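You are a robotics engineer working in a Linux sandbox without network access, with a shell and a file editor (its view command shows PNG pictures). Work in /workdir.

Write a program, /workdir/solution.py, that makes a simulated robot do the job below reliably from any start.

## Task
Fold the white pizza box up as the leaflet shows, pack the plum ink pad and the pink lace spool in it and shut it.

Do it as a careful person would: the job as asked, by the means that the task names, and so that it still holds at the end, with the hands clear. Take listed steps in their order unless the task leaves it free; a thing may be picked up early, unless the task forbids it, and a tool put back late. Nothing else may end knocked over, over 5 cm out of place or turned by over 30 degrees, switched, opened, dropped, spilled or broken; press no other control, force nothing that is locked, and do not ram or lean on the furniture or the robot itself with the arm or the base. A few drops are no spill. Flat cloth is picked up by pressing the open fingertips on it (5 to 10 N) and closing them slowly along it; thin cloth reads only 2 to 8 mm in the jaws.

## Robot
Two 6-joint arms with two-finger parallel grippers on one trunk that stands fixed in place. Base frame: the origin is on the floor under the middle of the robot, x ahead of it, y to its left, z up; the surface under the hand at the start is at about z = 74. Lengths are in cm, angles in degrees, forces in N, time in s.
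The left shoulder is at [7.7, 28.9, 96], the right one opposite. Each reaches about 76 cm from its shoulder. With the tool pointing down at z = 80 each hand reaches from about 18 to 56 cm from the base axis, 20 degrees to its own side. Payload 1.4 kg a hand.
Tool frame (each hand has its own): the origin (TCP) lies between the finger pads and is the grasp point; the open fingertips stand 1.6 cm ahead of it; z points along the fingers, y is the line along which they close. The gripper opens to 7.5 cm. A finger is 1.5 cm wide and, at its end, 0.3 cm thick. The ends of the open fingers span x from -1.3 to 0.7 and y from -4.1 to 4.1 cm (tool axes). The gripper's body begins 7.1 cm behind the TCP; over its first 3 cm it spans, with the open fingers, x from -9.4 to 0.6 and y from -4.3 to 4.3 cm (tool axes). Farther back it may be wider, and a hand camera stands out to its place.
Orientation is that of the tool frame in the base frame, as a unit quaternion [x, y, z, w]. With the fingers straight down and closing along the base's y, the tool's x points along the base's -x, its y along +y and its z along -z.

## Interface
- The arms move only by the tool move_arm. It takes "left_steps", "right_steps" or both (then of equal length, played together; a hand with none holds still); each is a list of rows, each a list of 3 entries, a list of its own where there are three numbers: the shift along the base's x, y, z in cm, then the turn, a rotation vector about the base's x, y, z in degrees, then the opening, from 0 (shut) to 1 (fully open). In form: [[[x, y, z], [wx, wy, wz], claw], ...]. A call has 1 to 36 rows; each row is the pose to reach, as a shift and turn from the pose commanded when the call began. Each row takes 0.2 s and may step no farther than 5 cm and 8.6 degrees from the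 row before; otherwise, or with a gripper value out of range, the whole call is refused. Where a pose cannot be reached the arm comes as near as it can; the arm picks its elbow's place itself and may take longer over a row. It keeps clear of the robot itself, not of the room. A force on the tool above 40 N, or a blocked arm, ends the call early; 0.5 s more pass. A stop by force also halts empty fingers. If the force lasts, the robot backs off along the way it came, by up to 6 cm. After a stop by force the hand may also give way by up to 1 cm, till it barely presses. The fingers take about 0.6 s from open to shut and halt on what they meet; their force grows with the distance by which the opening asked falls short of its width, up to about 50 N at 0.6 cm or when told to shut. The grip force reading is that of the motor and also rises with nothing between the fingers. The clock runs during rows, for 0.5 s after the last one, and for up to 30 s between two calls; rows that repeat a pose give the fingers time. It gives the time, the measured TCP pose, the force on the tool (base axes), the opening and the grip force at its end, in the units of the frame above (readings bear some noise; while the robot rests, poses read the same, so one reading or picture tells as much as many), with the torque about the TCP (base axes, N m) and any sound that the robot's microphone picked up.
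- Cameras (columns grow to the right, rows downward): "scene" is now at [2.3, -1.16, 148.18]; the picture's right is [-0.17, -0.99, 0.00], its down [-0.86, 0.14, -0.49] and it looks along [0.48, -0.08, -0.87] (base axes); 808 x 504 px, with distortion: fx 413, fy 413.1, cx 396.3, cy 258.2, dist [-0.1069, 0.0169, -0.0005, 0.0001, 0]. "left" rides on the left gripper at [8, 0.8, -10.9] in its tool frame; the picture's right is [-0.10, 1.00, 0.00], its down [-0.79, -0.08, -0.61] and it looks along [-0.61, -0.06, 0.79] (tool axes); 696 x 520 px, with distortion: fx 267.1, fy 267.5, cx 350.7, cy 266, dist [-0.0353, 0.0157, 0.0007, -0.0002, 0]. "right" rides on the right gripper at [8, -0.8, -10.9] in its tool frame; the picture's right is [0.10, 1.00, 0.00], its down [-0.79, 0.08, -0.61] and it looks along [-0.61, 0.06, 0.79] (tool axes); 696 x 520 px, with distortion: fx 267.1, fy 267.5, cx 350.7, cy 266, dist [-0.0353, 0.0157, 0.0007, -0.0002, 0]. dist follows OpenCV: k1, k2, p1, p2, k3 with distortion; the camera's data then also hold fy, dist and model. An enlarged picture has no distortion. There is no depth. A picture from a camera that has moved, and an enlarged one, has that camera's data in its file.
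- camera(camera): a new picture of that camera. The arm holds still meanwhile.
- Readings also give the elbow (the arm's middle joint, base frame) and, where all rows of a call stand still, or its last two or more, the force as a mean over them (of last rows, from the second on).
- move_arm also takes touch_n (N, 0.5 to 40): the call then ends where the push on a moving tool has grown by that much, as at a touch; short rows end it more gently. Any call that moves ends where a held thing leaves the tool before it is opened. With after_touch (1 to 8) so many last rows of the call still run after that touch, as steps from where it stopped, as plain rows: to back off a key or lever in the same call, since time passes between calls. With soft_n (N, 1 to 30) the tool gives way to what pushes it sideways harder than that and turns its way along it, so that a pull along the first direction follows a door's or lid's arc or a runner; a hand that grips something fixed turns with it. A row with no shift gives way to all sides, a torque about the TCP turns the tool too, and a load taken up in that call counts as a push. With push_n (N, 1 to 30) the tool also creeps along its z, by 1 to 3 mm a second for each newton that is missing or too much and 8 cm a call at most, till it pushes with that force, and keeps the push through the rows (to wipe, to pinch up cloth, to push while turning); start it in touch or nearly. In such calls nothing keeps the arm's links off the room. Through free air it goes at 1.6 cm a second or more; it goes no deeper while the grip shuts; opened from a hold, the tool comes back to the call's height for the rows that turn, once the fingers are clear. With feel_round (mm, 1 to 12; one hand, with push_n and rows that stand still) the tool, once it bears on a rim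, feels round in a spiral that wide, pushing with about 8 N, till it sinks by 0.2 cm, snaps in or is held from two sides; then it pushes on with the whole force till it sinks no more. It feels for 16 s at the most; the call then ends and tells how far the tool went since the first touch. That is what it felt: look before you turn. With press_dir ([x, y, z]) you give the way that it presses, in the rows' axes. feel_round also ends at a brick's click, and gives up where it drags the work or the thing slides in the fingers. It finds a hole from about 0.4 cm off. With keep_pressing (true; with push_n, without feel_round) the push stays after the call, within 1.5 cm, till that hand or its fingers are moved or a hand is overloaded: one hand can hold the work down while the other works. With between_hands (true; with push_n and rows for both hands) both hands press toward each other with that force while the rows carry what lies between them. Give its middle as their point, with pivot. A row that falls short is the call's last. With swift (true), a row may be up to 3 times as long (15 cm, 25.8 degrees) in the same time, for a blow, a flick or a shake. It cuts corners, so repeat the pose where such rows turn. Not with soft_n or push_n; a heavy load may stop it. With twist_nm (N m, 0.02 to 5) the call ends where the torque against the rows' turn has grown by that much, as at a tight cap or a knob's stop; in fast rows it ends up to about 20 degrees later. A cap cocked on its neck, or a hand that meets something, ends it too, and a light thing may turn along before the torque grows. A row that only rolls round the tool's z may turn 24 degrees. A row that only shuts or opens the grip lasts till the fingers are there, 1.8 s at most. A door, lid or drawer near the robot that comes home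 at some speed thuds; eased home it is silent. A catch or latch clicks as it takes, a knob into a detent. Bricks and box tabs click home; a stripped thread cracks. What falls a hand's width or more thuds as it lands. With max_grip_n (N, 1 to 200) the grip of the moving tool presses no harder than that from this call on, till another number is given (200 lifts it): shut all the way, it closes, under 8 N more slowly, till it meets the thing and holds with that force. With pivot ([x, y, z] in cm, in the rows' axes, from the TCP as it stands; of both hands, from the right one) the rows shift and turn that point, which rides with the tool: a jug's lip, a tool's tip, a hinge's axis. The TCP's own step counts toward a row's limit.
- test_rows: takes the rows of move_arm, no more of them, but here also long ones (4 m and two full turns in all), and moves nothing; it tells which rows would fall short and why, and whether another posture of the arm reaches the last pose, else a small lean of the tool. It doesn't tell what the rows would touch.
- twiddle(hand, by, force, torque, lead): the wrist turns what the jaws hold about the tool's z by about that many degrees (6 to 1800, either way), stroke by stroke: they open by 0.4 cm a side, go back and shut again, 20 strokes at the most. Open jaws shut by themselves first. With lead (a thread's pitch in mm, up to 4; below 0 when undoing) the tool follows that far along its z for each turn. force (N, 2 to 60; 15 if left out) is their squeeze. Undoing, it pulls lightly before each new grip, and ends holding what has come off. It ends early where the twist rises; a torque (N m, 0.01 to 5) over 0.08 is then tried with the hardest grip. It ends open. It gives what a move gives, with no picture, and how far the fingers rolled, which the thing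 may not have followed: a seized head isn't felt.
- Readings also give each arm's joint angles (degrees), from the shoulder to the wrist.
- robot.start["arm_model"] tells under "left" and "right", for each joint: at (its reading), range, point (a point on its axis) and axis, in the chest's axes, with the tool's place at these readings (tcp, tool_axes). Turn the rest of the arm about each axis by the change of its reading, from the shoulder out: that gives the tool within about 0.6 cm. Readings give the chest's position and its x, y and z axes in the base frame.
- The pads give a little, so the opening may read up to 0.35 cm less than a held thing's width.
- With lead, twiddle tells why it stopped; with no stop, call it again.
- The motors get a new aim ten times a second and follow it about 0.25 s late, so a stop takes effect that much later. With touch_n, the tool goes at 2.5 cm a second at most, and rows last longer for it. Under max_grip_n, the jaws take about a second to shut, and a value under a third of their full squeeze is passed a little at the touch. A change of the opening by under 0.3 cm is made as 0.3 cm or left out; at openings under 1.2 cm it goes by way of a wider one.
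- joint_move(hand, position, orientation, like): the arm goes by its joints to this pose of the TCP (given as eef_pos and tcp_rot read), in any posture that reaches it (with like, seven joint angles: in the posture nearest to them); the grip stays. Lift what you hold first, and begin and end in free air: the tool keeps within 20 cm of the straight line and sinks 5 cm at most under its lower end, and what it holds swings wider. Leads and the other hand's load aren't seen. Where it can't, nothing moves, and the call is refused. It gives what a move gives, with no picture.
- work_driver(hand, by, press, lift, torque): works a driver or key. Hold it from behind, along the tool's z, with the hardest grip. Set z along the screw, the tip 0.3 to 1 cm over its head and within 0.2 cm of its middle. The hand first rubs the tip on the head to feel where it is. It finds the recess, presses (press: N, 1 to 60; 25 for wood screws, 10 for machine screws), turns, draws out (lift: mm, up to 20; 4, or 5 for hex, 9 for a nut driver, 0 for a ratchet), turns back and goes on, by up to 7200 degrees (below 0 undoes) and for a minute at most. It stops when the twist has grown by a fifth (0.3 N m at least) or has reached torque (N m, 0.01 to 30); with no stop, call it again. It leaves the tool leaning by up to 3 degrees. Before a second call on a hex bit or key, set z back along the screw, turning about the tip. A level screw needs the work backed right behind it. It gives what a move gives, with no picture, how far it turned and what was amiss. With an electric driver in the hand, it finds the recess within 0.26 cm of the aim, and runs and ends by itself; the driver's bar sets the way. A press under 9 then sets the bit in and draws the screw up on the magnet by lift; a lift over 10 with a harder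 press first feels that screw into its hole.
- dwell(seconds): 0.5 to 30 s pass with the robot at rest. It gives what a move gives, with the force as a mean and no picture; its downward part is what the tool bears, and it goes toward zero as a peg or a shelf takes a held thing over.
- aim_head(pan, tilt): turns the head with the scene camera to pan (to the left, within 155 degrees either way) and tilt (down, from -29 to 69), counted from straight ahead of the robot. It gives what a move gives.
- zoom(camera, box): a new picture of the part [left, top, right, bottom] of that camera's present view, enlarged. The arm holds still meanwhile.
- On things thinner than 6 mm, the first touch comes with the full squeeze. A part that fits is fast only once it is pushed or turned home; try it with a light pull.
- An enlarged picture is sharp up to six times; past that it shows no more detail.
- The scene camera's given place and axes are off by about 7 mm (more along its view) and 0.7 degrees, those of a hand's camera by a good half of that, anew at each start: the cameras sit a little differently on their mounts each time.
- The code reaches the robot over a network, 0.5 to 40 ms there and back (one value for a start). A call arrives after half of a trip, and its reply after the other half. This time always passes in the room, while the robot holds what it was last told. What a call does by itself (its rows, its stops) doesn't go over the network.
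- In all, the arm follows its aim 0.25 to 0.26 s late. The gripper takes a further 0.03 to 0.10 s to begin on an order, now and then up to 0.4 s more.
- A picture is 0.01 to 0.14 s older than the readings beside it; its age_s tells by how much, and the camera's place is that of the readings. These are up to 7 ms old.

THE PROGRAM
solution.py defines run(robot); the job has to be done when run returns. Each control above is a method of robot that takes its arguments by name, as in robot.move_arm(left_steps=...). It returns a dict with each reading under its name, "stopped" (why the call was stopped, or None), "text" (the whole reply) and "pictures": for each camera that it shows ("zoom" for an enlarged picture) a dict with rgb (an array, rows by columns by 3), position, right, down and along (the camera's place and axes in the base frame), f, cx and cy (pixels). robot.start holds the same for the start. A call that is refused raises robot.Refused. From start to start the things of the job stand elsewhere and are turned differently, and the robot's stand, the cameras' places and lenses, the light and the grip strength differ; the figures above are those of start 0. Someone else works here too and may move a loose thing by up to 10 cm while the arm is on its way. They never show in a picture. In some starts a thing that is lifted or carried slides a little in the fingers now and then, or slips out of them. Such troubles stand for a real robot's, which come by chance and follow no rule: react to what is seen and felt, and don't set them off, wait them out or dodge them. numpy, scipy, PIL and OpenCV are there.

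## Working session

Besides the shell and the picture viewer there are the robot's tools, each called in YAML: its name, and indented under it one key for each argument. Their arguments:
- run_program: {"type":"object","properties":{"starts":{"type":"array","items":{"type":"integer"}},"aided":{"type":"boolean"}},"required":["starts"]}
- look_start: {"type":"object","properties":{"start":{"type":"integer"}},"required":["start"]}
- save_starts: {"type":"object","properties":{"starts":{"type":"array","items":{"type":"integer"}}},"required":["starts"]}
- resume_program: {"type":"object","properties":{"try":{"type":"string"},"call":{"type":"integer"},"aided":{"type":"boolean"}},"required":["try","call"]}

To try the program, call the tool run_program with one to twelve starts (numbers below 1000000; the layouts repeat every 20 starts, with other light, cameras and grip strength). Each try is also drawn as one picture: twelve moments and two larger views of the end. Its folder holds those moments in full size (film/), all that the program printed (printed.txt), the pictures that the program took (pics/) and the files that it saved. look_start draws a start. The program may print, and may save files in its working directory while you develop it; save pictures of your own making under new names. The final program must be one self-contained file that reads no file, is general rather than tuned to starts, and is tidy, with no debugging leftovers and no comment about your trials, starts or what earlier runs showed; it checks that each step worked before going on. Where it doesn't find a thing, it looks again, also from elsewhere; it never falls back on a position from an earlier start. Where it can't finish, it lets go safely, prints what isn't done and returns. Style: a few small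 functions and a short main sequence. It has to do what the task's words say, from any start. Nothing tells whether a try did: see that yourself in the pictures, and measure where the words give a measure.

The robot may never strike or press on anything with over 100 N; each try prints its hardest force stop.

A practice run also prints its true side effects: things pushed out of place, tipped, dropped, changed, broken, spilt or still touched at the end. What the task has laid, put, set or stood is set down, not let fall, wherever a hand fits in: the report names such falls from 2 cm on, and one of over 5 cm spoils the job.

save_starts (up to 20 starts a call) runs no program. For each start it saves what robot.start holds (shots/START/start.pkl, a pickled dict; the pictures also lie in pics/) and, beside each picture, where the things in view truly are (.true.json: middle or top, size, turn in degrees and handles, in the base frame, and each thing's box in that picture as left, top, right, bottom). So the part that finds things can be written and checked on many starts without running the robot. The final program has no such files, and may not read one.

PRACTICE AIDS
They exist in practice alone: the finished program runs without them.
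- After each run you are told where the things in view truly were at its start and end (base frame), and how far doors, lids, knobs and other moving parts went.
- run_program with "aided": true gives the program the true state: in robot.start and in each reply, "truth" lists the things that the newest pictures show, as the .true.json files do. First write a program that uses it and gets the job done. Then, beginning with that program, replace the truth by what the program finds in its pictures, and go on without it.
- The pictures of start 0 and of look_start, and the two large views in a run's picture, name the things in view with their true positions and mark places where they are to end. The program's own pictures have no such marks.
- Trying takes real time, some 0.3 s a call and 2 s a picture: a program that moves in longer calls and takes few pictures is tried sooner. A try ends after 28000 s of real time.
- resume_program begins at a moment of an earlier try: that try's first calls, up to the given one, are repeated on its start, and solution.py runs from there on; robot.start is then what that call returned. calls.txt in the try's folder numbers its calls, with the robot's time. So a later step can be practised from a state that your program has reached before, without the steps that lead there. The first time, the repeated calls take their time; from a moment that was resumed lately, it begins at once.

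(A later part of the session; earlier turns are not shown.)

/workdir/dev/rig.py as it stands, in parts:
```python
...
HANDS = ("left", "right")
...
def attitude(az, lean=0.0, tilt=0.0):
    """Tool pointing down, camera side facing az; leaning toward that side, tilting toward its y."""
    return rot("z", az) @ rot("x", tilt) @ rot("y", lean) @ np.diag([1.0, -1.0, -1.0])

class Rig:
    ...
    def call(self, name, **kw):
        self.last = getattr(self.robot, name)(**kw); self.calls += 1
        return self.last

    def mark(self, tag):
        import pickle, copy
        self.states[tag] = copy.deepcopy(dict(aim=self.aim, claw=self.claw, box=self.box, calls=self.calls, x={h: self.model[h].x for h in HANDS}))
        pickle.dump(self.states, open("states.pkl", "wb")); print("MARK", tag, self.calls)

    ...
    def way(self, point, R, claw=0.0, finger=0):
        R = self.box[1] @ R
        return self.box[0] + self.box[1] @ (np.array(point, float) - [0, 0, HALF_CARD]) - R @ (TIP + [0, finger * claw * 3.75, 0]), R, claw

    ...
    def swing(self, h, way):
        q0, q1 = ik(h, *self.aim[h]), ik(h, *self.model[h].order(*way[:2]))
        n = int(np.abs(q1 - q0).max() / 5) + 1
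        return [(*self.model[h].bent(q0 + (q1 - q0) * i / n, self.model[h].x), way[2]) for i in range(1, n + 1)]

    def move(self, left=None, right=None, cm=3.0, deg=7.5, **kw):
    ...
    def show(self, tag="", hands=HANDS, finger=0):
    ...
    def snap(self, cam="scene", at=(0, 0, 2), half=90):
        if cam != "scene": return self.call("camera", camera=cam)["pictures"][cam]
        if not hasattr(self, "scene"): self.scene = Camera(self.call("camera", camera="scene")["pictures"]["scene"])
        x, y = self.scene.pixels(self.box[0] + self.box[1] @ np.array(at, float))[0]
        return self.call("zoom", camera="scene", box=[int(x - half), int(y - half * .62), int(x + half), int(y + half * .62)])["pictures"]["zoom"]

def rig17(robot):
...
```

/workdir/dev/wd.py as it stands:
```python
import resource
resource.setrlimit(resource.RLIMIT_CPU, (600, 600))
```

resume_program:
  try: "006_start17"
  call: 4
  aided: true

```text
start 17: the program ran to its end; ended at 33 s after 20 calls; force stops 0; side effects: kit box is still touched; picture: runs/008_start17/film.png
truly, at the start (base frame, cm): white pizza box middle [36.2, 5.1, 74.1], turned 178.0 degrees; plum ink pad middle [47.3, 34.3, 74.8], turned -69.0 degrees; white pizza box inside top [36.2, 4.9, 74.3], turned 178.0 degrees; pink lace spool middle [47.8, -30.7, 74.9], turned -83.0 degrees; white pizza box wall top middle [36.7, 18.2, 74.1], turned to -0.0 degrees (shut 90.0, open 0.0); white pizza box front wall middle [36.6, 15.4, 74.1], turned to -0.0 degrees (shut 90.0, open 0.0); white pizza box inner wall middle [36.8, 20.9, 74.1], turned to 0.0 degrees (shut 90.0, open 0.0); white pizza box lid middle [35.5, -15.0, 74.1], turned to 0.0 degrees (shut 90.0, open 0.0); white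 pizza box back wall middle [35.8, -5.2, 74.1], turned to -0.0 degrees (shut 90.0, open 0.0); white pizza box right lid wing middle [25.4, -14.9, 74.1], turned to 0.0 degrees (shut 90.0, open 0.0); white pizza box right back ear middle [24.8, -4.8, 74.1], turned to 0.0 degrees (shut 90.0, open 0.0); white pizza box right front ear middle [25.5, 16.0, 74.1], turned to -0.0 degrees (shut 90.0, open 0.0); white pizza box left front ear middle [47.6, 15.2, 74.1], turned to -0.0 degrees (shut 90.0, open 0.0); white pizza box lid flap middle [35.1, -24.3, 74.1], turned to 0.0 degrees (shut 90.0, open 0.0); white pizza box left lid wing middle [45.5, -15.7, 74.1], turned to 0.0 degrees (shut 90.0, open 0.0); white pizza box left back ear middle [46.9, -5.6, 74.1], turned to 0.0 degrees (shut 90.0, open 0.0)
truly, at the end (base frame, cm): white pizza box middle [36.2, 5.2, 74.1], turned 178.0 degrees; plum ink pad middle [47.3, 34.3, 74.8], turned -69.0 degrees; white pizza box inside top [36.2, 5.0, 74.3], turned 178.0 degrees; white pizza box back wall middle [35.9, -5.2, 74.1], turned to 0.0 degrees (shut 90.0, open 0.0); white pizza box inner wall middle [36.8, 20.9, 74.2], turned to -0.0 degrees (shut 90.0, open 0.0); white pizza box wall top middle [36.7, 18.2, 74.2], turned to 0.3 degrees (shut 90.0, open 0.0); white pizza box front wall middle [36.6, 15.5, 74.1], turned to -0.0 degrees (shut 90.0, open 0.0); white pizza box right side middle [25.2, 5.6, 74.2], turned to 0.0 degrees (shut 90.0, open 0.0); white pizza box left side middle [47.3, 4.8, 74.1], turned to 0.0 degrees (shut 90.0, open 0.0); white pizza box right back ear middle [24.8, -4.7, 74.2], turned to 0.0 degrees (shut 90.0, open 0.0); white pizza box left back ear middle [46.9, -5.5, 74.2], turned to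 0.0 degrees (shut 90.0, open 0.0); white pizza box right front ear middle [25.6, 16.1, 74.2], turned to -0.0 degrees (shut 90.0, open 0.0); white pizza box left front ear middle [47.7, 15.3, 74.2], turned to -0.0 degrees (shut 90.0, open 0.0); white pizza box lid middle [35.5, -14.9, 74.1], turned to -0.0 degrees (shut 90.0, open 0.0); white pizza box right lid wing middle [25.5, -14.9, 74.2], turned to 0.0 degrees (shut 90.0, open 0.0); white pizza box left lid wing middle [45.5, -15.6, 74.2], turned to -0.0 degrees (shut 90.0, open 0.0)
truly, parts that move: white pizza box wall top turns from 90 (shut) to 0 (open) degrees: -0 at the start, -0 to 0.3 on the way, 0.3 at the end; white pizza box front wall turns from 90 (shut) to 0 (open) degrees: -0 at the start, -0 to -0 on the way, -0 at the end; white pizza box inner wall turns from 90 (shut) to 0 (open) degrees: 0 at the start, 0 to 0 on the way, -0 at the end; white pizza box lid turns from 90 (shut) to 0 (open) degrees: 0 at the start, 0 to 0 on the way, -0 at the end; white pizza box back wall turns from 90 (shut) to 0 (open) degrees: -0 at the start, -0 to -0 on the way, 0 at the end; white pizza box right lid wing turns from 90 (shut) to 0 (open) degrees: 0 at the start, 0 to 0 on the way, 0 at the end; white pizza box right back ear turns from 90 (shut) to 0 (open) degrees: 0 at the start, 0 to 0 on the way, 0 at the end; white pizza box right front ear turns from 90 (shut) to 0 (open) degrees: -0 at the start, -0 to -0 on the way, -0 at the end
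hold#6 L[-0.01 19.12 -0.01] e[-0. 0.1 0.3] F[-4 0 12] R[-0.24 -3.9 0.25] e[-0.2 0.1 0.6] F[-2 -3 14] box[0. 0. -0.] -2 t0 
MARK held 6
in 18#7 L[-0.04 18.85 0.1 ] e[-0.1 0.8 0.2] F[-1 8 16] box[0. 0. -0.] -2 t0 
in 17.4#8 L[-0.05 18.76 0.31] e[-0.1 1.3 0.3] F[-3 10 19] box[0. 0. -0.] -2 t0 
in 16.8#9 L[-0.04 18.68 0.42] e[-0.1 1.8 0.3] F[-4 11 20] box[0. 0. -0.] -2 t0 
in 16.2#10 L[-0.06 18.59 0.6 ] e[-0.1 2.3 0.3] F[-4 13 27] box[0. 0. -0.] -2 t0 
arc 2#12 L[-0.07 16.68 0.5 ] e[-0.1 0.4 0. ] F[1 0 2] box[0. 0. -0.] -2 t0 
arc 4#13 L[0.04 16.46 0.58] e[0. 0.2 -0.2] F[3 0 -3] box[0. 0. -0.] -2 t0 
arc 7#14 L[-0.05 16.48 1.13] e[-0.1 0.2 -0.1] F[0 -1 -3] box[0. 0. -0.] -2 t0 
arc 10#15 L[0. 16.38 1.65] e[-0. 0.1 -0.1] F[3 -1 -2] box[0. 0. -0.] -2 t0 
arc 15#16 L[0.05 16.27 2.48] e[0. 0. -0.1] F[2 0 -2] box[0. 0. -0.] -2 t0 
arc 20#17 L[0.1 16.12 3.21] e[0.1 -0. -0.2] F[0 0 -3] box[0. 0. -0.] -2 t0 
arc 30#18 L[0.03 15.77 4.82] e[0. 0.1 -0.1] F[1 1 -3] box[0. 0. -0.] -2 t0 
arc 45#19 L[-0.04 14.46 6.79] e[-0.1 -0. -0.1] F[1 0 -3] box[0. 0. -0.] -2 t0 
back#23 L[-0.17 20.07 6.83] e[-0.1 0.1 -0.2] F[3 0 -1] box[0. 0. -0.] -2 t0 
later#24 box[-0. 0.1 -0. ] -2 t0
```

```bash
cd /workdir; cat > dev/e5.py <<'EOF'
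def run(robot):
    g = rig17(robot)
    RL, RR = attitude(180, 15, 3), attitude(-90, 30)
    W = lambda v, w, R=RL, c=1: g.way((0, v, w), R, c, 1)
    g.move(left=[W(19, 0.1)], cm=.4)
    g.move(left=[W(16.6, 0.0)], cm=.2); g.show(f"in", ["left"], 1)
    for w in (0.1, 0.2, 0.3, 0.5, 0.8):
        g.move(left=[W(16.6, w)], cm=.05); g.show(f"up {w}", ["left"], 1)
    g.snap("left")
    r = 8.7
    for a in (7, 10, 15, 20, 30, 45):
        c, s = np.cos(np.radians(a)), np.sin(np.radians(a))
        g.move(left=[W(7.9 + (r + a / 90) * c, 9.8 * s)], cm=.3); g.show(f"arc {a}", ["left"], 1)
    g.snap("left"); g.snap()
    g.move(left=[W(20, 7)]); g.show("back", ["left"], 1)
    g.call("dwell", seconds=5); g.show("later", [])
EOF
dev/mk.py e5.py 008_start17 held
```

```text
resume call 6
dry ok, rows 65 worst margins {'left': (40.4, [16.0, 21.0, 135.0, 1.0, 89.0, 16.0]), 'right': (99,)}
```

resume_program:
  try: "008_start17"
  call: 6
  aided: true

```text
start 17: the program ran to its end; ended at 41 s after 19 calls; force stops 0; side effects: kit box is still touched; picture: runs/009_start17/film.png
truly, at the start (base frame, cm): white pizza box middle [36.2, 5.1, 74.1], turned 178.0 degrees; plum ink pad middle [47.3, 34.3, 74.8], turned -69.0 degrees; white pizza box inside top [36.2, 4.9, 74.3], turned 178.0 degrees; pink lace spool middle [47.8, -30.7, 74.9], turned -83.0 degrees; white pizza box wall top middle [36.7, 18.2, 74.1], turned to -0.0 degrees (shut 90.0, open 0.0); white pizza box front wall middle [36.6, 15.4, 74.1], turned to -0.0 degrees (shut 90.0, open 0.0); white pizza box inner wall middle [36.8, 20.9, 74.1], turned to 0.0 degrees (shut 90.0, open 0.0); white pizza box lid middle [35.5, -15.0, 74.1], turned to 0.0 degrees (shut 90.0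, open 0.0); white pizza box back wall middle [35.8, -5.2, 74.1], turned to -0.0 degrees (shut 90.0, open 0.0); white pizza box right lid wing middle [25.4, -14.9, 74.1], turned to 0.0 degrees (shut 90.0, open 0.0); white pizza box right back ear middle [24.8, -4.8, 74.1], turned to 0.0 degrees (shut 90.0, open 0.0); white pizza box right front ear middle [25.5, 16.0, 74.1], turned to -0.0 degrees (shut 90.0, open 0.0); white pizza box left front ear middle [47.6, 15.2, 74.1], turned to -0.0 degrees (shut 90.0, open 0.0); white pizza box lid flap middle [35.1, -24.3, 74.1], turned to 0.0 degrees (shut 90.0, open 0.0); white pizza box left lid wing middle [45.5, -15.7, 74.1], turned to 0.0 degrees (shut 90.0, open 0.0); white pizza box left back ear middle [46.9, -5.6, 74.1], turned to 0.0 degrees (shut 90.0, open 0.0)
truly, at the end (base frame, cm): white pizza box middle [36.2, 5.2, 74.1], turned 178.0 degrees; plum ink pad middle [47.3, 34.3, 74.8], turned -69.0 degrees; white pizza box inside top [36.2, 5.0, 74.3], turned 178.0 degrees; white pizza box back wall middle [35.9, -5.2, 74.1], turned to 0.0 degrees (shut 90.0, open 0.0); white pizza box inner wall middle [36.8, 20.9, 74.2], turned to 0.5 degrees (shut 90.0, open 0.0); white pizza box wall top middle [36.7, 18.2, 74.2], turned to 0.2 degrees (shut 90.0, open 0.0); white pizza box front wall middle [36.6, 15.5, 74.2], turned to 0.0 degrees (shut 90.0, open 0.0); white pizza box right side middle [25.2, 5.6, 74.2], turned to 0.0 degrees (shut 90.0, open 0.0); white pizza box left side middle [47.3, 4.8, 74.1], turned to 0.0 degrees (shut 90.0, open 0.0); white pizza box right back ear middle [24.8, -4.7, 74.2], turned to 0.0 degrees (shut 90.0, open 0.0); white pizza box left back ear middle [46.9, -5.5,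 74.2], turned to 0.0 degrees (shut 90.0, open 0.0); white pizza box right front ear middle [25.6, 16.1, 74.2], turned to -0.0 degrees (shut 90.0, open 0.0); white pizza box left front ear middle [47.7, 15.3, 74.2], turned to -0.0 degrees (shut 90.0, open 0.0); white pizza box lid middle [35.5, -14.9, 74.1], turned to -0.0 degrees (shut 90.0, open 0.0); white pizza box right lid wing middle [25.5, -14.9, 74.2], turned to 0.0 degrees (shut 90.0, open 0.0); white pizza box left lid wing middle [45.5, -15.6, 74.2], turned to 0.0 degrees (shut 90.0, open 0.0)
truly, parts that move: white pizza box wall top turns from 90 (shut) to 0 (open) degrees: -0 at the start, -0 to 4.9 on the way, 0.2 at the end; white pizza box front wall turns from 90 (shut) to 0 (open) degrees: -0 at the start, -0 to 8.9 on the way, 0 at the end; white pizza box inner wall turns from 90 (shut) to 0 (open) degrees: 0 at the start, 0 to 4.2 on the way, 0.5 at the end; white pizza box lid turns from 90 (shut) to 0 (open) degrees: 0 at the start, 0 to 0 on the way, -0 at the end; white pizza box back wall turns from 90 (shut) to 0 (open) degrees: -0 at the start, -0 to -0 on the way, 0 at the end; white pizza box right lid wing turns from 90 (shut) to 0 (open) degrees: 0 at the start, 0 to 0 on the way, 0 at the end; white pizza box right back ear turns from 90 (shut) to 0 (open) degrees: 0 at the start, 0 to 0 on the way, 0 at the end; white pizza box right front ear turns from 90 (shut) to 0 (open) degrees: -0 at the start, -0 to -0 on the way, -0 at the end
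in#8 L[-0.01 17.74 0.32] e[-0. 1.1 0. ] F[-2 6 8] box[0. 0. -0.] -2 t0 top=2 inner=2
up 0.1#9 L[0. 17.73 0.36] e[-0. 1.1 -0. ] F[3 6 5] box[0. 0. -0.] -2 t0 top=2 inner=2
up 0.2#10 L[-0.02 17.72 0.38] e[-0. 1.1 -0.1] F[-2 6 4] box[0. 0. -0.] -2 t0 top=2 inner=2
up 0.3#11 L[-0. 17.75 0.42] e[-0. 1.1 -0.2] F[0 2 2] box[0. 0. -0.] -2 t0 top=2 inner=2
up 0.5#12 L[0.04 17.72 0.49] e[0. 1.1 -0.3] F[0 5 0] box[0. 0. -0.] -2 t0 top=2 inner=2
up 0.8#13 L[0.03 17.72 0.78] e[0. 1. -0.3] F[3 4 -3] box[0. 0. -0.] -2 t0 front=2 top=2 inner=2
arc 7#15 L[0. 17.71 1.27] e[-0. 1. -0.2] F[1 4 -3] box[0. 0. -0.] -2 t0 front=4 top=2 inner=2
arc 10#16 L[0. 17.62 1.76] e[-0. 1. -0.2] F[0 5 -1] box[0. 0. -0.] -2 t0 front=6 top=3 inner=3
arc 15#17 L[0. 17.48 2.52] e[-0. 1. -0.3] F[1 3 -2] box[0. 0. -0.] -2 t0 front=9 top=5 inner=4
arc 20#18 L[0.02 16.5 3.27] e[-0. 0.2 -0.2] F[0 0 -3] box[0. 0. -0.] -2 t0 inner=0
arc 30#19 L[0.02 15.87 4.75] e[-0. 0.1 -0.2] F[-1 0 -3] box[0. 0. -0.] -2 t0 inner=0
arc 45#20 L[-0.05 14.39 6.84] e[-0.1 -0. -0.1] F[-1 0 -2] box[0. 0. -0.] -2 t0 inner=0
back#24 L[-0.16 19.86 7.03] e[-0.1 -0.2 0. ] F[5 -1 -2] box[0. 0. -0.] -2 t0 inner=0
later#25 box[-0. 0.1 -0. ] -2 t0 inner=0
```

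```bash
cd /workdir
cat > dev/e6.py <<'EOF'
def run(robot):
    g = rig17(robot)
    RL, RR = attitude(180, 20, 3), attitude(-90, 30)
    W = lambda v, w, R=RL, c=1: g.way((10.7, v, w), R, c, 1)
    g.move(left=g.swing("left", W(15, 8)) + [W(15, 1.5)], right=[g.way((7, -4, 8), RR), g.way((7, -4, 1.5), RR)])
    g.move(right=[g.way((7, -4, -0.35), RR)], left=[W(14.6, 0.1)], cm=.4); g.show("hold", HANDS, 1)
    g.mark("held")
    g.move(left=[W(12.2, 0.0)], cm=.2); g.show(f"in", ["left"], 1)
    g.call("zoom", camera="left", box=[350, 180, 500, 290])
    g.move(left=[W(12.2, 0.6)], cm=.1); g.show(f"up", ["left"], 1)
    g.call("zoom", camera="left", box=[350, 180, 500, 290])
    for a in (12, 20, 30, 45):
        c, s = np.cos(np.radians(a)), np.sin(np.radians(a))
        g.move(left=[W(7.58 + 5.95 * c - 1.3, 5.9 * s)], cm=.3); g.show(f"arc {a}", ["left"], 1)
    g.call("zoom", camera="left", box=[350, 180, 500, 290])
    g.move(left=[W(14.5, 4)]); g.show("back", [])
    for a in (60, 90, 120, 150):
        arc = [W(7.58 + 4.5 * np.cos(b) + .2 * np.sin(b), 0.14 + 4.5 * np.sin(b) - .2 * np.cos(b)) for b in np.radians(np.arange(20, a + 1, 10))]
        g.move(left=[W(15, 1.7)] + arc, cm=1); g.show(f"to {a}", ["left"], 1)
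        g.move(left=arc[::-1] + [W(15, 1.7)], cm=1); g.show("back", [])
    g.call("dwell", seconds=20); g.show("later", [])
EOF
dev/mk.py e6.py 006_start17 ready
```

```text
resume call 4
dry ok, rows 216 worst margins {'left': (13.1, [-16.0, 10.0, 107.0, 63.0, 66.0, -105.0]), 'right': (32.0, [8.0, 8.0, 112.0, 56.0, 64.0, -78.0])}
```

```bash
cd /workdir; ls; ls dev runs; cat dev/e6.py; cat dev/rig.py
```

```text
dev
pics
runs
shots
solution.py
start0
dev:
boxm.py
build.sh
cal.py
e1.py
e2.py
e3.py
e4.py
e5.py
e6.py
errm.py
flatfit.py
g3.py
kin.py
mk.py
mot.py
rig.py
viz.py
wd.py

runs:
002_start17
003_start17
004_start17
004_start37
005_start17
005_start37
006_start17
007_start17
008_start17
009_start17
def run(robot):
    g = rig17(robot)
    RL, RR = attitude(180, 20, 3), attitude(-90, 30)
    W = lambda v, w, R=RL, c=1: g.way((10.7, v, w), R, c, 1)
    g.move(left=g.swing("left", W(15, 8)) + [W(15, 1.5)], right=[g.way((7, -4, 8), RR), g.way((7, -4, 1.5), RR)])
    g.move(right=[g.way((7, -4, -0.35), RR)], left=[W(14.6, 0.1)], cm=.4); g.show("hold", HANDS, 1)
    g.mark("held")
    g.move(left=[W(12.2, 0.0)], cm=.2); g.show(f"in", ["left"], 1)
    g.call("zoom", camera="left", box=[350, 180, 500, 290])
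    g.move(left=[W(12.2, 0.6)], cm=.1); g.show(f"up", ["left"], 1)
    g.call("zoom", camera="left", box=[350, 180, 500, 290])
    for a in (12, 20, 30, 45):
        c, s = np.cos(np.radians(a)), np.sin(np.radians(a))
        g.move(left=[W(7.58 + 5.95 * c - 1.3, 5.9 * s)], cm=.3); g.show(f"arc {a}", ["left"], 1)
    g.call("zoom", camera="left", box=[350, 180, 500, 290])
    g.move(left=[W(14.5, 4)]); g.show("back", [])
    for a in (60, 90, 120, 150):
        arc = [W(7.58 + 4.5 * np.cos(b) + .2 * np.sin(b), 0.14 + 4.5 * np.sin(b) - .2 * np.cos(b)) for b in np.radians(np.arange(20, a + 1, 10))]
        g.move(left=[W(15, 1.7)] + arc, cm=1); g.show(f"to {a}", ["left"], 1)
        g.move(left=arc[::-1] + [W(15, 1.7)], cm=1); g.show("back", [])
    g.call("dwell", seconds=20); g.show("later", [])
np.set_printoptions(precision=2, suppress=True, linewidth=200)
HANDS = ("left", "right")
TABLE = 74.0

def attitude(az, lean=0.0, tilt=0.0):
    """Tool pointing down, camera side facing az; leaning toward that side, tilting toward its y."""
    return rot("z", az) @ rot("x", tilt) @ rot("y", lean) @ np.diag([1.0, -1.0, -1.0])

class Rig:
    def __init__(self, robot, state=None):
        self.robot, self.last = robot, robot.start
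        self.model = {h: ArmModel(h) for h in HANDS}
        self.aim = {h: self.read(h) for h in HANDS}
        self.claw = {h: min(1.0, self.last[h + "_width"] / 7.5) for h in HANDS}
        self.box = None
        self.calls = 0
        self.states = {}
        if state:
            self.aim, self.claw, self.box, self.calls = state["aim"], state["claw"], state["box"], state["calls"]
            for h in HANDS: self.model[h].x = state["x"][h]

    def call(self, name, **kw):
        self.last = getattr(self.robot, name)(**kw); self.calls += 1
        return self.last

    def mark(self, tag):
        import pickle, copy
        self.states[tag] = copy.deepcopy(dict(aim=self.aim, claw=self.claw, box=self.box, calls=self.calls, x={h: self.model[h].x for h in HANDS}))
        pickle.dump(self.states, open("states.pkl", "wb")); print("MARK", tag, self.calls)

    def read(self, h):
        return np.array(self.last[h + "_eef_pos"], float), Rot.from_quat(self.last[h + "_tcp_rot"]).as_matrix()

    def tip(self, h, finger=0):
        """Where the fingertip truly is, in the box frame (height over the table)."""
        p, R = self.model[h].true(*self.read(h))
        return self.box[1].T @ (p + R @ (TIP + [0, finger * self.last[h + "_width"] / 2, 0]) - self.box[0]) + [0, 0, HALF_CARD]

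    def way(self, point, R, claw=0.0, finger=0):
        R = self.box[1] @ R
        return self.box[0] + self.box[1] @ (np.array(point, float) - [0, 0, HALF_CARD]) - R @ (TIP + [0, finger * claw * 3.75, 0]), R, claw

    def path(self, h, ways, cm, deg):
        p0, R0 = self.aim[h]
        out = []
        for p, R, claw in ways:
            p, R = self.model[h].order(p, R)
            spin = turn_of(R @ R0.T)
            n = max(1, int(np.ceil(max(np.linalg.norm(p - p0) / cm, np.linalg.norm(spin) / deg) - 1e-6)))
            out += [(p0 + (p - p0) * i / n, turn(spin * i / n) @ R0, claw) for i in range(1, n + 1)]
            p0, R0 = p, R
        return out

    def swing(self, h, way):
        q0, q1 = ik(h, *self.aim[h]), ik(h, *self.model[h].order(*way[:2]))
        n = int(np.abs(q1 - q0).max() / 5) + 1
        return [(*self.model[h].bent(q0 + (q1 - q0) * i / n, self.model[h].x), way[2]) for i in range(1, n + 1)]

    def move(self, left=None, right=None, cm=3.0, deg=7.5, **kw):
        paths = {h: self.path(h, w, cm, deg) for h, w in (("left", left), ("right", right)) if w}
        n = max(map(len, paths.values()))
        paths = {h: p + p[-1:] * (n - len(p)) for h, p in paths.items()}
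        for k in range(0, n, 36):
            rows = {}
            for h, path in paths.items():
                p0, R0 = self.aim[h]
                rows[h + "_steps"] = [[(p - p0).tolist(), turn_of(R @ R0.T).tolist(), float(c)] for p, R, c in path[k:k + 36]]
                p, R, self.claw[h] = path[k:k + 36][-1]
                self.aim[h] = (p, R)
            self.call("move_arm", **rows, **kw)
            short = [l for l in self.last["text"].split("\n") if "out of reach" in l]
            for l in self.last["text"].split("\n"):
                if "sound" in l or "heard" in l or "microphone" in l: print("SOUND", l)
            if self.last["stopped"] or short:
                print("STOPPED", self.last["stopped"], short)
                for h in paths:
                    if self.last["stopped"] or any(l.startswith(h) for l in short): self.aim[h] = self.read(h)
                return False
        return True

    NAMES = {"left side": "far", "right side": "near", "left front ear": "fFe", "right front ear": "nFe", "left back ear": "fBe", "right back ear": "nBe", "front wall": "front", "wall top": "top", "inner wall": "inner", "back wall": "back", "lid": "lid", "lid flap": "flap", "left lid wing": "fW", "right lid wing": "nW"}
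    def truth(self):
        t = self.last.get("truth") or []
        return {x["name"].replace("white pizza box ", ""): x for x in (t["things"] if isinstance(t, dict) else t)}

    def show(self, tag="", hands=HANDS, finger=0):
        s = "%s#%d" % (tag, self.calls)
        for h in hands:
            s += " %s%s e%s F%s" % (h[0].upper(), np.round(self.tip(h, finger), 2), np.round(self.box[1].T @ (self.read(h)[0] - self.aim[h][0]), 1), np.round(self.box[1].T @ self.last[h + "_wrist_force"]).astype(int))
        T = self.truth()
        if "white pizza box" in T:
            b = T["white pizza box"]; s += " box%s %d t%s" % (np.round(self.box[1].T @ (b["centre"] - self.box[0]), 1), (b["yaw"] + 360) % 360 - 180, b["tilt"])
        s += " " + " ".join("%s=%.0f" % (v, T[k]["now"]) for k, v in self.NAMES.items() if k in T and abs(T[k]["now"]) >= 0.5)
        import re
        print(re.sub(r"\[ +", "[", re.sub(" +", " ", s)))

    def snap(self, cam="scene", at=(0, 0, 2), half=90):
        if cam != "scene": return self.call("camera", camera=cam)["pictures"][cam]
        if not hasattr(self, "scene"): self.scene = Camera(self.call("camera", camera="scene")["pictures"]["scene"])
        x, y = self.scene.pixels(self.box[0] + self.box[1] @ np.array(at, float))[0]
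        return self.call("zoom", camera="scene", box=[int(x - half), int(y - half * .62), int(x + half), int(y + half * .62)])["pictures"]["zoom"]

def rig17(robot):
    g = Rig(robot, STATE)
    if STATE: return g
    g.model["left"].x = np.array([3.3, -0.47, -0.7, 0.29, -1.33, 0.56, 0.64, -0.19, 7.38, 1.37, -1.23, 0.29, 0.58, 0.96, -0.74, -0.05, 0.34, 0.3, 0.03, 0.12, -0.23])
    g.model["right"].x = np.array([-0.05, 0.29, -0.03, 0.24, -1.23, 0.1, 0.3, 0.41, -0.91, 0.67, -0.77, 0.32, 0.58, 0.97, -0.65, 0.04, 0.26, -0.28, 0.0, 0.51, -0.27])
    g.box = (np.array([36.2, 5.1, 74.14]), rot("z", -2.2))
    g.move(**{h: g.swing(h, g.way((0, 30 * SIGN[h], 16), attitude(90 * SIGN[h], 25))) for h in HANDS})
    g.call("aim_head", pan=5, tilt=63)
    g.snap(half=150); g.mark("ready")
    return g
```

```bash
cd /workdir; cat dev/kin.py; cat dev/boxm.py; cat dev/mk.py; cat dev/wd.py
```

```text
import numpy as np
from scipy.spatial.transform import Rotation as Rot
DOWN = np.diag([-1.0, 1.0, -1.0])
SIGN = {"left": 1, "right": -1}
LIMITS = np.array([[-148, 173], [-88, 118], [2, 175], [-88, 88], [2, 178], [-118, 118]], float)
WRIST_TO_TCP = np.array([4.4, 0.0, 16.63])

def rot(axis, deg):
    axis = np.eye(3)["xyz".index(axis)] if isinstance(axis, str) else np.asarray(axis, float)
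    return Rot.from_rotvec(axis / np.linalg.norm(axis) * np.radians(deg)).as_matrix()

def unit(v):
    return np.asarray(v, float) / np.linalg.norm(v)

def frame(z, y):
    z = unit(z); y = unit(np.asarray(y, float) - np.dot(y, z) * z)
    return np.column_stack([np.cross(y, z), y, z])

def links(hand, q):
    s = SIGN[hand]
    Rb = rot("z", -s * q[0])
    sh = np.array([6, 30 * s, 96.0]) + Rb @ [2, 0, 0]
    el = sh + Rb @ rot("y", q[1]) @ [0, 0, 26.4]
    wr = el + Rb @ rot("y", q[1] + q[2] - 90) @ [24.5, 0, 6.0]
    Rp = Rb @ rot("y", q[1] + q[2] + q[3] - 180)
    w = wr + Rp @ [0, 0, -7.4]
    R = Rp @ rot("x", s * (q[4] - 90)) @ rot("z", s * q[5]) @ DOWN
    return sh, el, wr, w, w + R @ WRIST_TO_TCP, R

def ik(hand, p, R):
    s = SIGN[hand]
    w = np.asarray(p, float) - R @ WRIST_TO_TCP - [6, 30 * s, 96]
    psi = np.degrees(np.arctan2(w[1], w[0]))
    pitch, a, b = Rot.from_matrix(rot("z", -psi) @ R @ DOWN).as_euler("YXZ", degrees=True)
    r = np.hypot(w[0], w[1]) - 2 + 7.4 * np.sin(np.radians(pitch))
    z = w[2] + 7.4 * np.cos(np.radians(pitch))
    l1, l2, d = 26.4, np.hypot(24.5, 6), np.hypot(r, z)
    if not abs(l1 - l2) + 1 < d < l1 + l2 - 0.3:
        return None
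    q2 = np.degrees(np.arctan2(r, z) - np.arccos((l1**2 + d**2 - l2**2) / (2 * l1 * d)))
    q3 = 180 - np.degrees(np.arccos((l1**2 + l2**2 - d**2) / (2 * l1 * l2))) + np.degrees(np.arctan2(6, 24.5))
    return np.array([-s * psi, q2, q3, pitch + 180 - q2 - q3, 90 + s * a, s * b])

def margin(hand, p, R):
    q = ik(hand, p, R)
    return -99.0 if q is None else float(np.minimum(q - LIMITS[:, 0], LIMITS[:, 1] - q).min())
def mirrored(half):
    return half + [(-u, v) for u, v in half[::-1]]

def blank():
    """Panels of the flat blank: name -> (parent, point on the crease, crease axis, outline)."""
    U, V = np.array([1.0, 0, 0]), np.array([0, 1.0, 0])
    parts = {
        "base": (None, (0, 0), U, mirrored([(8.65, -7.9), (8.65, 7.9)])),
        "front": ("base", (0, 7.9), U, mirrored([(8.75, 7.9), (8.75, 12.72)])),
        "top": ("front", (0, 12.72), U, mirrored([(8.38, 12.72), (8.35, 13.4)])),
        "inner": ("top", (0, 13.4), U, mirrored([(8.35, 13.4), (8.08, 17.95), (6.5, 17.95), (6.3, 18.25), (3.2, 18.25), (3.0, 17.95)])),
        "back": ("base", (0, -7.9), -U, mirrored([(8.65, -12.7), (8.65, -7.9)])),
        "lid": ("back", (0, -12.7), -U, mirrored([(8.22, -27.47), (8.22, -12.7)])),
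        "flap": ("lid", (0, -27.5), -U, mirrored([(6.55, -31.38), (7.7, -27.5)])),
    }
    for s, tag in ((1, "far"), (-1, "near")):
        def side(points):
            return [(s * u, v) for u, v in points][::s]
        parts[tag] = ("base", (s * 8.65, 0), -s * V, side([(8.65, -7.58), (13.45, -7.58), (13.45, 7.58), (8.65, 7.58)]))
        parts[tag + " front ear"] = (tag, (0, 7.58), U, side([(8.95, 7.58), (13.25, 7.58), (13.25, 11.6), (12.3, 13.53), (8.95, 13.53)]))
        parts[tag + " back ear"] = (tag, (0, -7.58), -U, side([(8.95, -13.03), (12.27, -13.03), (13.25, -11.1), (13.25, -7.58), (8.95, -7.58)]))
        parts[tag + " wing"] = ("lid", (s * 8.2, 0), -s * V, side([(8.22, -26.62), (12.15, -25.2), (12.15, -17.6), (11.0, -15.4), (9.8, -14.0), (8.9, -13.4), (8.22, -13.3)]))
    return parts

PANELS = blank()
HALF_CARD = 0.14

def placed(angles):
    """Rotation and shift of each panel in the box frame, for the given crease angles."""
    out = {}
    for name, (parent, point, axis, _) in PANELS.items():
        if parent is None:
            out[name] = (np.eye(3), np.zeros(3))
            continue
        R, p = rot(axis, angles.get(name, 0.0)), np.array([*point, 0.0])
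        Rp, tp = out[parent]
        out[name] = (Rp @ R, Rp @ (p - R @ p) + tp)
    return out
#!/usr/bin/env python3
"""mk.py exp.py [run tag]: build a test solution, optionally with the saved state of an earlier run"""
import sys,pickle,base64
D='/workdir/dev/'
src=''.join(open(D+f).read()+'\n' for f in ['wd.py','kin.py','boxm.py','cal.py','rig.py'])
state='STATE=None\n'
if len(sys.argv)>2:
    st=pickle.load(open(f'/workdir/runs/{sys.argv[2]}/states.pkl','rb'))[sys.argv[3]]
    state=f'import pickle,base64\nSTATE=pickle.loads(base64.b64decode({base64.b64encode(pickle.dumps(st))!r}))\n'; print('resume call',st['calls'])
src+=state+open(D+sys.argv[1]).read()
open('/workdir/solution.py','w').write(src)
# dry run with an ideal robot
import signal; signal.alarm(100)
import os,io,contextlib; os.chdir('/tmp')
G={}; exec(src,G)
import numpy as np
class Fake:
    def __init__(s):
        s.start=pickle.load(open('/workdir/shots/17/start.pkl','rb')); s.start['pictures']['zoom']=s.start['pictures']['scene']; s.r=dict(s.start); s.rows=0
        s.aim=dict(G['STATE']['aim']) if G['STATE'] else {h:(np.array(s.r[h+'_eef_pos']),G['Rot'].from_quat(s.r[h+'_tcp_rot']).as_matrix()) for h in('left','right')}
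        s.worst={'left':(99,),'right':(99,)}
    def move_arm(s,**k):
        for h in s.aim:
            if h+'_steps' in k:
                p0,R0=s.aim[h]; s.rows+=len(k[h+'_steps'])
                for d,w,c in k[h+'_steps']:
                    p,R=p0+d,G['turn'](w)@R0; s.worst[h]=min(s.worst[h],(round(G['margin'](h,p,R),1),np.round(G['ik'](h,p,R)).tolist()))
                s.aim[h]=(p,R); s.r[h+'_eef_pos']=p; s.r[h+'_tcp_rot']=G['Rot'].from_matrix(R).as_quat(); s.r[h+'_width']=7.5*c
        return dict(s.r)
    def __getattr__(s,n): return lambda **k: dict(s.r)
import collections
G["Rig"].truth=lambda s: collections.defaultdict(lambda:{"now":50.})
f=Fake()
with contextlib.redirect_stdout(io.StringIO()): G['run'](f)
print('dry ok, rows',f.rows,'worst margins',f.worst)
import resource
resource.setrlimit(resource.RLIMIT_CPU, (600, 600))
```

resume_program:
  try: "006_start17"
  call: 4
  aided: true

```text
start 17: the program ran to its end; ended at 66 s after 21 calls; force stops 0; side effects: none; picture: runs/010_start17/film.png
truly, at the start (base frame, cm): white pizza box middle [36.2, 5.1, 74.1], turned 178.0 degrees; plum ink pad middle [47.3, 34.3, 74.8], turned -69.0 degrees; white pizza box inside top [36.2, 4.9, 74.3], turned 178.0 degrees; pink lace spool middle [47.8, -30.7, 74.9], turned -83.0 degrees; white pizza box wall top middle [36.7, 18.2, 74.1], turned to -0.0 degrees (shut 90.0, open 0.0); white pizza box front wall middle [36.6, 15.4, 74.1], turned to -0.0 degrees (shut 90.0, open 0.0); white pizza box inner wall middle [36.8, 20.9, 74.1], turned to 0.0 degrees (shut 90.0, open 0.0); white pizza box lid middle [35.5, -15.0, 74.1], turned to 0.0 degrees (shut 90.0, open 0.0); white pizza box back wall middle [35.8, -5.2, 74.1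], turned to -0.0 degrees (shut 90.0, open 0.0); white pizza box right lid wing middle [25.4, -14.9, 74.1], turned to 0.0 degrees (shut 90.0, open 0.0); white pizza box right back ear middle [24.8, -4.8, 74.1], turned to 0.0 degrees (shut 90.0, open 0.0); white pizza box right front ear middle [25.5, 16.0, 74.1], turned to -0.0 degrees (shut 90.0, open 0.0); white pizza box left front ear middle [47.6, 15.2, 74.1], turned to -0.0 degrees (shut 90.0, open 0.0); white pizza box lid flap middle [35.1, -24.3, 74.1], turned to 0.0 degrees (shut 90.0, open 0.0); white pizza box left lid wing middle [45.5, -15.7, 74.1], turned to 0.0 degrees (shut 90.0, open 0.0); white pizza box left back ear middle [46.9, -5.6, 74.1], turned to 0.0 degrees (shut 90.0, open 0.0)
truly, at the end (base frame, cm): white pizza box middle [36.3, 5.1, 74.2], turned 178.0 degrees; plum ink pad middle [47.3, 34.3, 74.8], turned -69.0 degrees; white pizza box inside top [36.3, 5.0, 74.3], turned 178.0 degrees; pink lace spool middle [47.8, -30.7, 74.9], turned -83.0 degrees; white pizza box left front ear middle [47.7, 15.1, 75.0], turned to 17.1 degrees (shut 90.0, open 0.0); white pizza box left side middle [47.3, 4.7, 74.2], turned to 0.0 degrees (shut 90.0, open 0.0); white pizza box left back ear middle [46.9, -5.5, 74.2], turned to 0.0 degrees (shut 90.0, open 0.0); white pizza box back wall middle [35.9, -5.2, 74.2], turned to 0.0 degrees (shut 90.0, open 0.0); white pizza box front wall middle [36.6, 15.5, 74.2], turned to 0.0 degrees (shut 90.0, open 0.0); white pizza box wall top middle [36.7, 18.2, 74.2], turned to -0.0 degrees (shut 90.0, open 0.0); white pizza box inner wall middle [36.8, 20.9, 74.2], turned to -0.0 degrees (shut 90.0, open 0.0); white pizza box left lid wing middle [45.5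, -15.7, 74.2], turned to 0.0 degrees (shut 90.0, open 0.0); white pizza box lid middle [35.5, -15.0, 74.2], turned to -0.0 degrees (shut 90.0, open 0.0); white pizza box right side middle [25.2, 5.5, 74.1], turned to -0.0 degrees (shut 90.0, open 0.0); white pizza box right back ear middle [24.8, -4.7, 74.2], turned to 0.0 degrees (shut 90.0, open 0.0); white pizza box right front ear middle [25.6, 16.0, 74.2], turned to 0.0 degrees (shut 90.0, open 0.0)
truly, parts that move: white pizza box wall top turns from 90 (shut) to 0 (open) degrees: -0 at the start, -0 to -0 on the way, -0 at the end; white pizza box front wall turns from 90 (shut) to 0 (open) degrees: -0 at the start, -0 to -0 on the way, 0 at the end; white pizza box inner wall turns from 90 (shut) to 0 (open) degrees: 0 at the start, 0 to 0 on the way, -0 at the end; white pizza box lid turns from 90 (shut) to 0 (open) degrees: 0 at the start, 0 to 0 on the way, -0 at the end; white pizza box back wall turns from 90 (shut) to 0 (open) degrees: -0 at the start, -0 to -0 on the way, 0 at the end; white pizza box right lid wing turns from 90 (shut) to 0 (open) degrees: 0 at the start, 0 to 0 on the way, 0 at the end; white pizza box right back ear turns from 90 (shut) to 0 (open) degrees: 0 at the start, 0 to 0 on the way, 0 at the end; white pizza box right front ear turns from 90 (shut) to 0 (open) degrees: -0 at the start, -0 to -0 on the way, 0 at the end
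hold#6 L[10.69 14.61 0.19] e[-0. 0. 0.1] F[1 0 0] R[6.81 -3.92 0.26] e[-0.2 0.1 0.6] F[-5 -4 11] box[0. 0. -0.] -2 t0 
MARK held 6
in#7 L[10.71 13.2 0.24] e[-0. 0.9 -0. ] F[-3 6 2] box[0. 0. -0.] -2 t0 fFe=2
up#9 L[10.76 13.2 0.53] e[0.1 0.9 -0.3] F[0 3 -2] box[0. 0. -0.] -2 t0 fFe=4
arc 12#11 L[10.75 13.1 1.17] e[0. 0.9 -0.3] F[5 2 -2] box[0. 0. -0.] -2 t0 fFe=10
arc 20#12 L[10.74 12.92 1.98] e[0. 1. -0.3] F[1 2 -2] box[0. 0. -0.] -2 t0 fFe=18
arc 30#13 L[10.74 12.51 2.94] e[0. 1. -0.3] F[1 4 -1] box[0. 0. -0.] -2 t0 fFe=28
arc 45#14 L[10.71 11.77 4.07] e[0. 1.2 -0.4] F[0 3 0] box[0. 0. -0.] -2 t0 fFe=41
back#16 box[0. 0. -0.] -2 t0 fFe=15
to 60#17 L[10.58 11.68 4.05] e[-0.1 1.5 -0.3] F[-2 6 2] box[0. 0. -0.] -2 t0 fFe=42
back#18 box[0. 0. -0.] -2 t0 fFe=16
to 90#19 L[10.76 10.79 4.93] e[0.1 3. -0.4] F[-2 14 -1] box[0. 0. -0.] -2 t0 fFe=22
back#20 box[0. 0. -0.] -2 t0 fFe=17
STOPPED None ['left hand out of reach, approached as far as the arm can: row 13 (row 13: the arm would meet the other arm; short by 0.8 cm and 0.0 degrees)']
to 120#21 L[10.69 10.77 4.89] e[0. 0. 0.] F[-1 13 -1] box[0. 0. -0.] -2 t0 fFe=23
STOPPED None ['left hand out of reach, approached as far as the arm can: row 1 (row 1: the arm would meet the other arm; short by 0.8 cm and 1.0 degrees)']
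back#22 box[0. 0. -0.] -2 t0 fFe=23
STOPPED None ['left hand out of reach, approached as far as the arm can: row 15 (row 15: the arm would meet the other arm; short by 0.6 cm and 0.0 degrees)']
to 150#23 L[10.46 10.01 3.2 ] e[0. 0. 0.] F[3 9 -13] box[0.1 0. 0.1] -2 t0 fFe=17
STOPPED None ['left hand out of reach, approached as far as the arm can: row 1 (row 1: the arm would meet the other arm; short by 0.9 cm and 0.0 degrees)']
back#24 box[0.1 0. 0.1] -2 t0 fFe=17
later#25 box[0.1 0. 0.1] -2 t0 fFe=17
```

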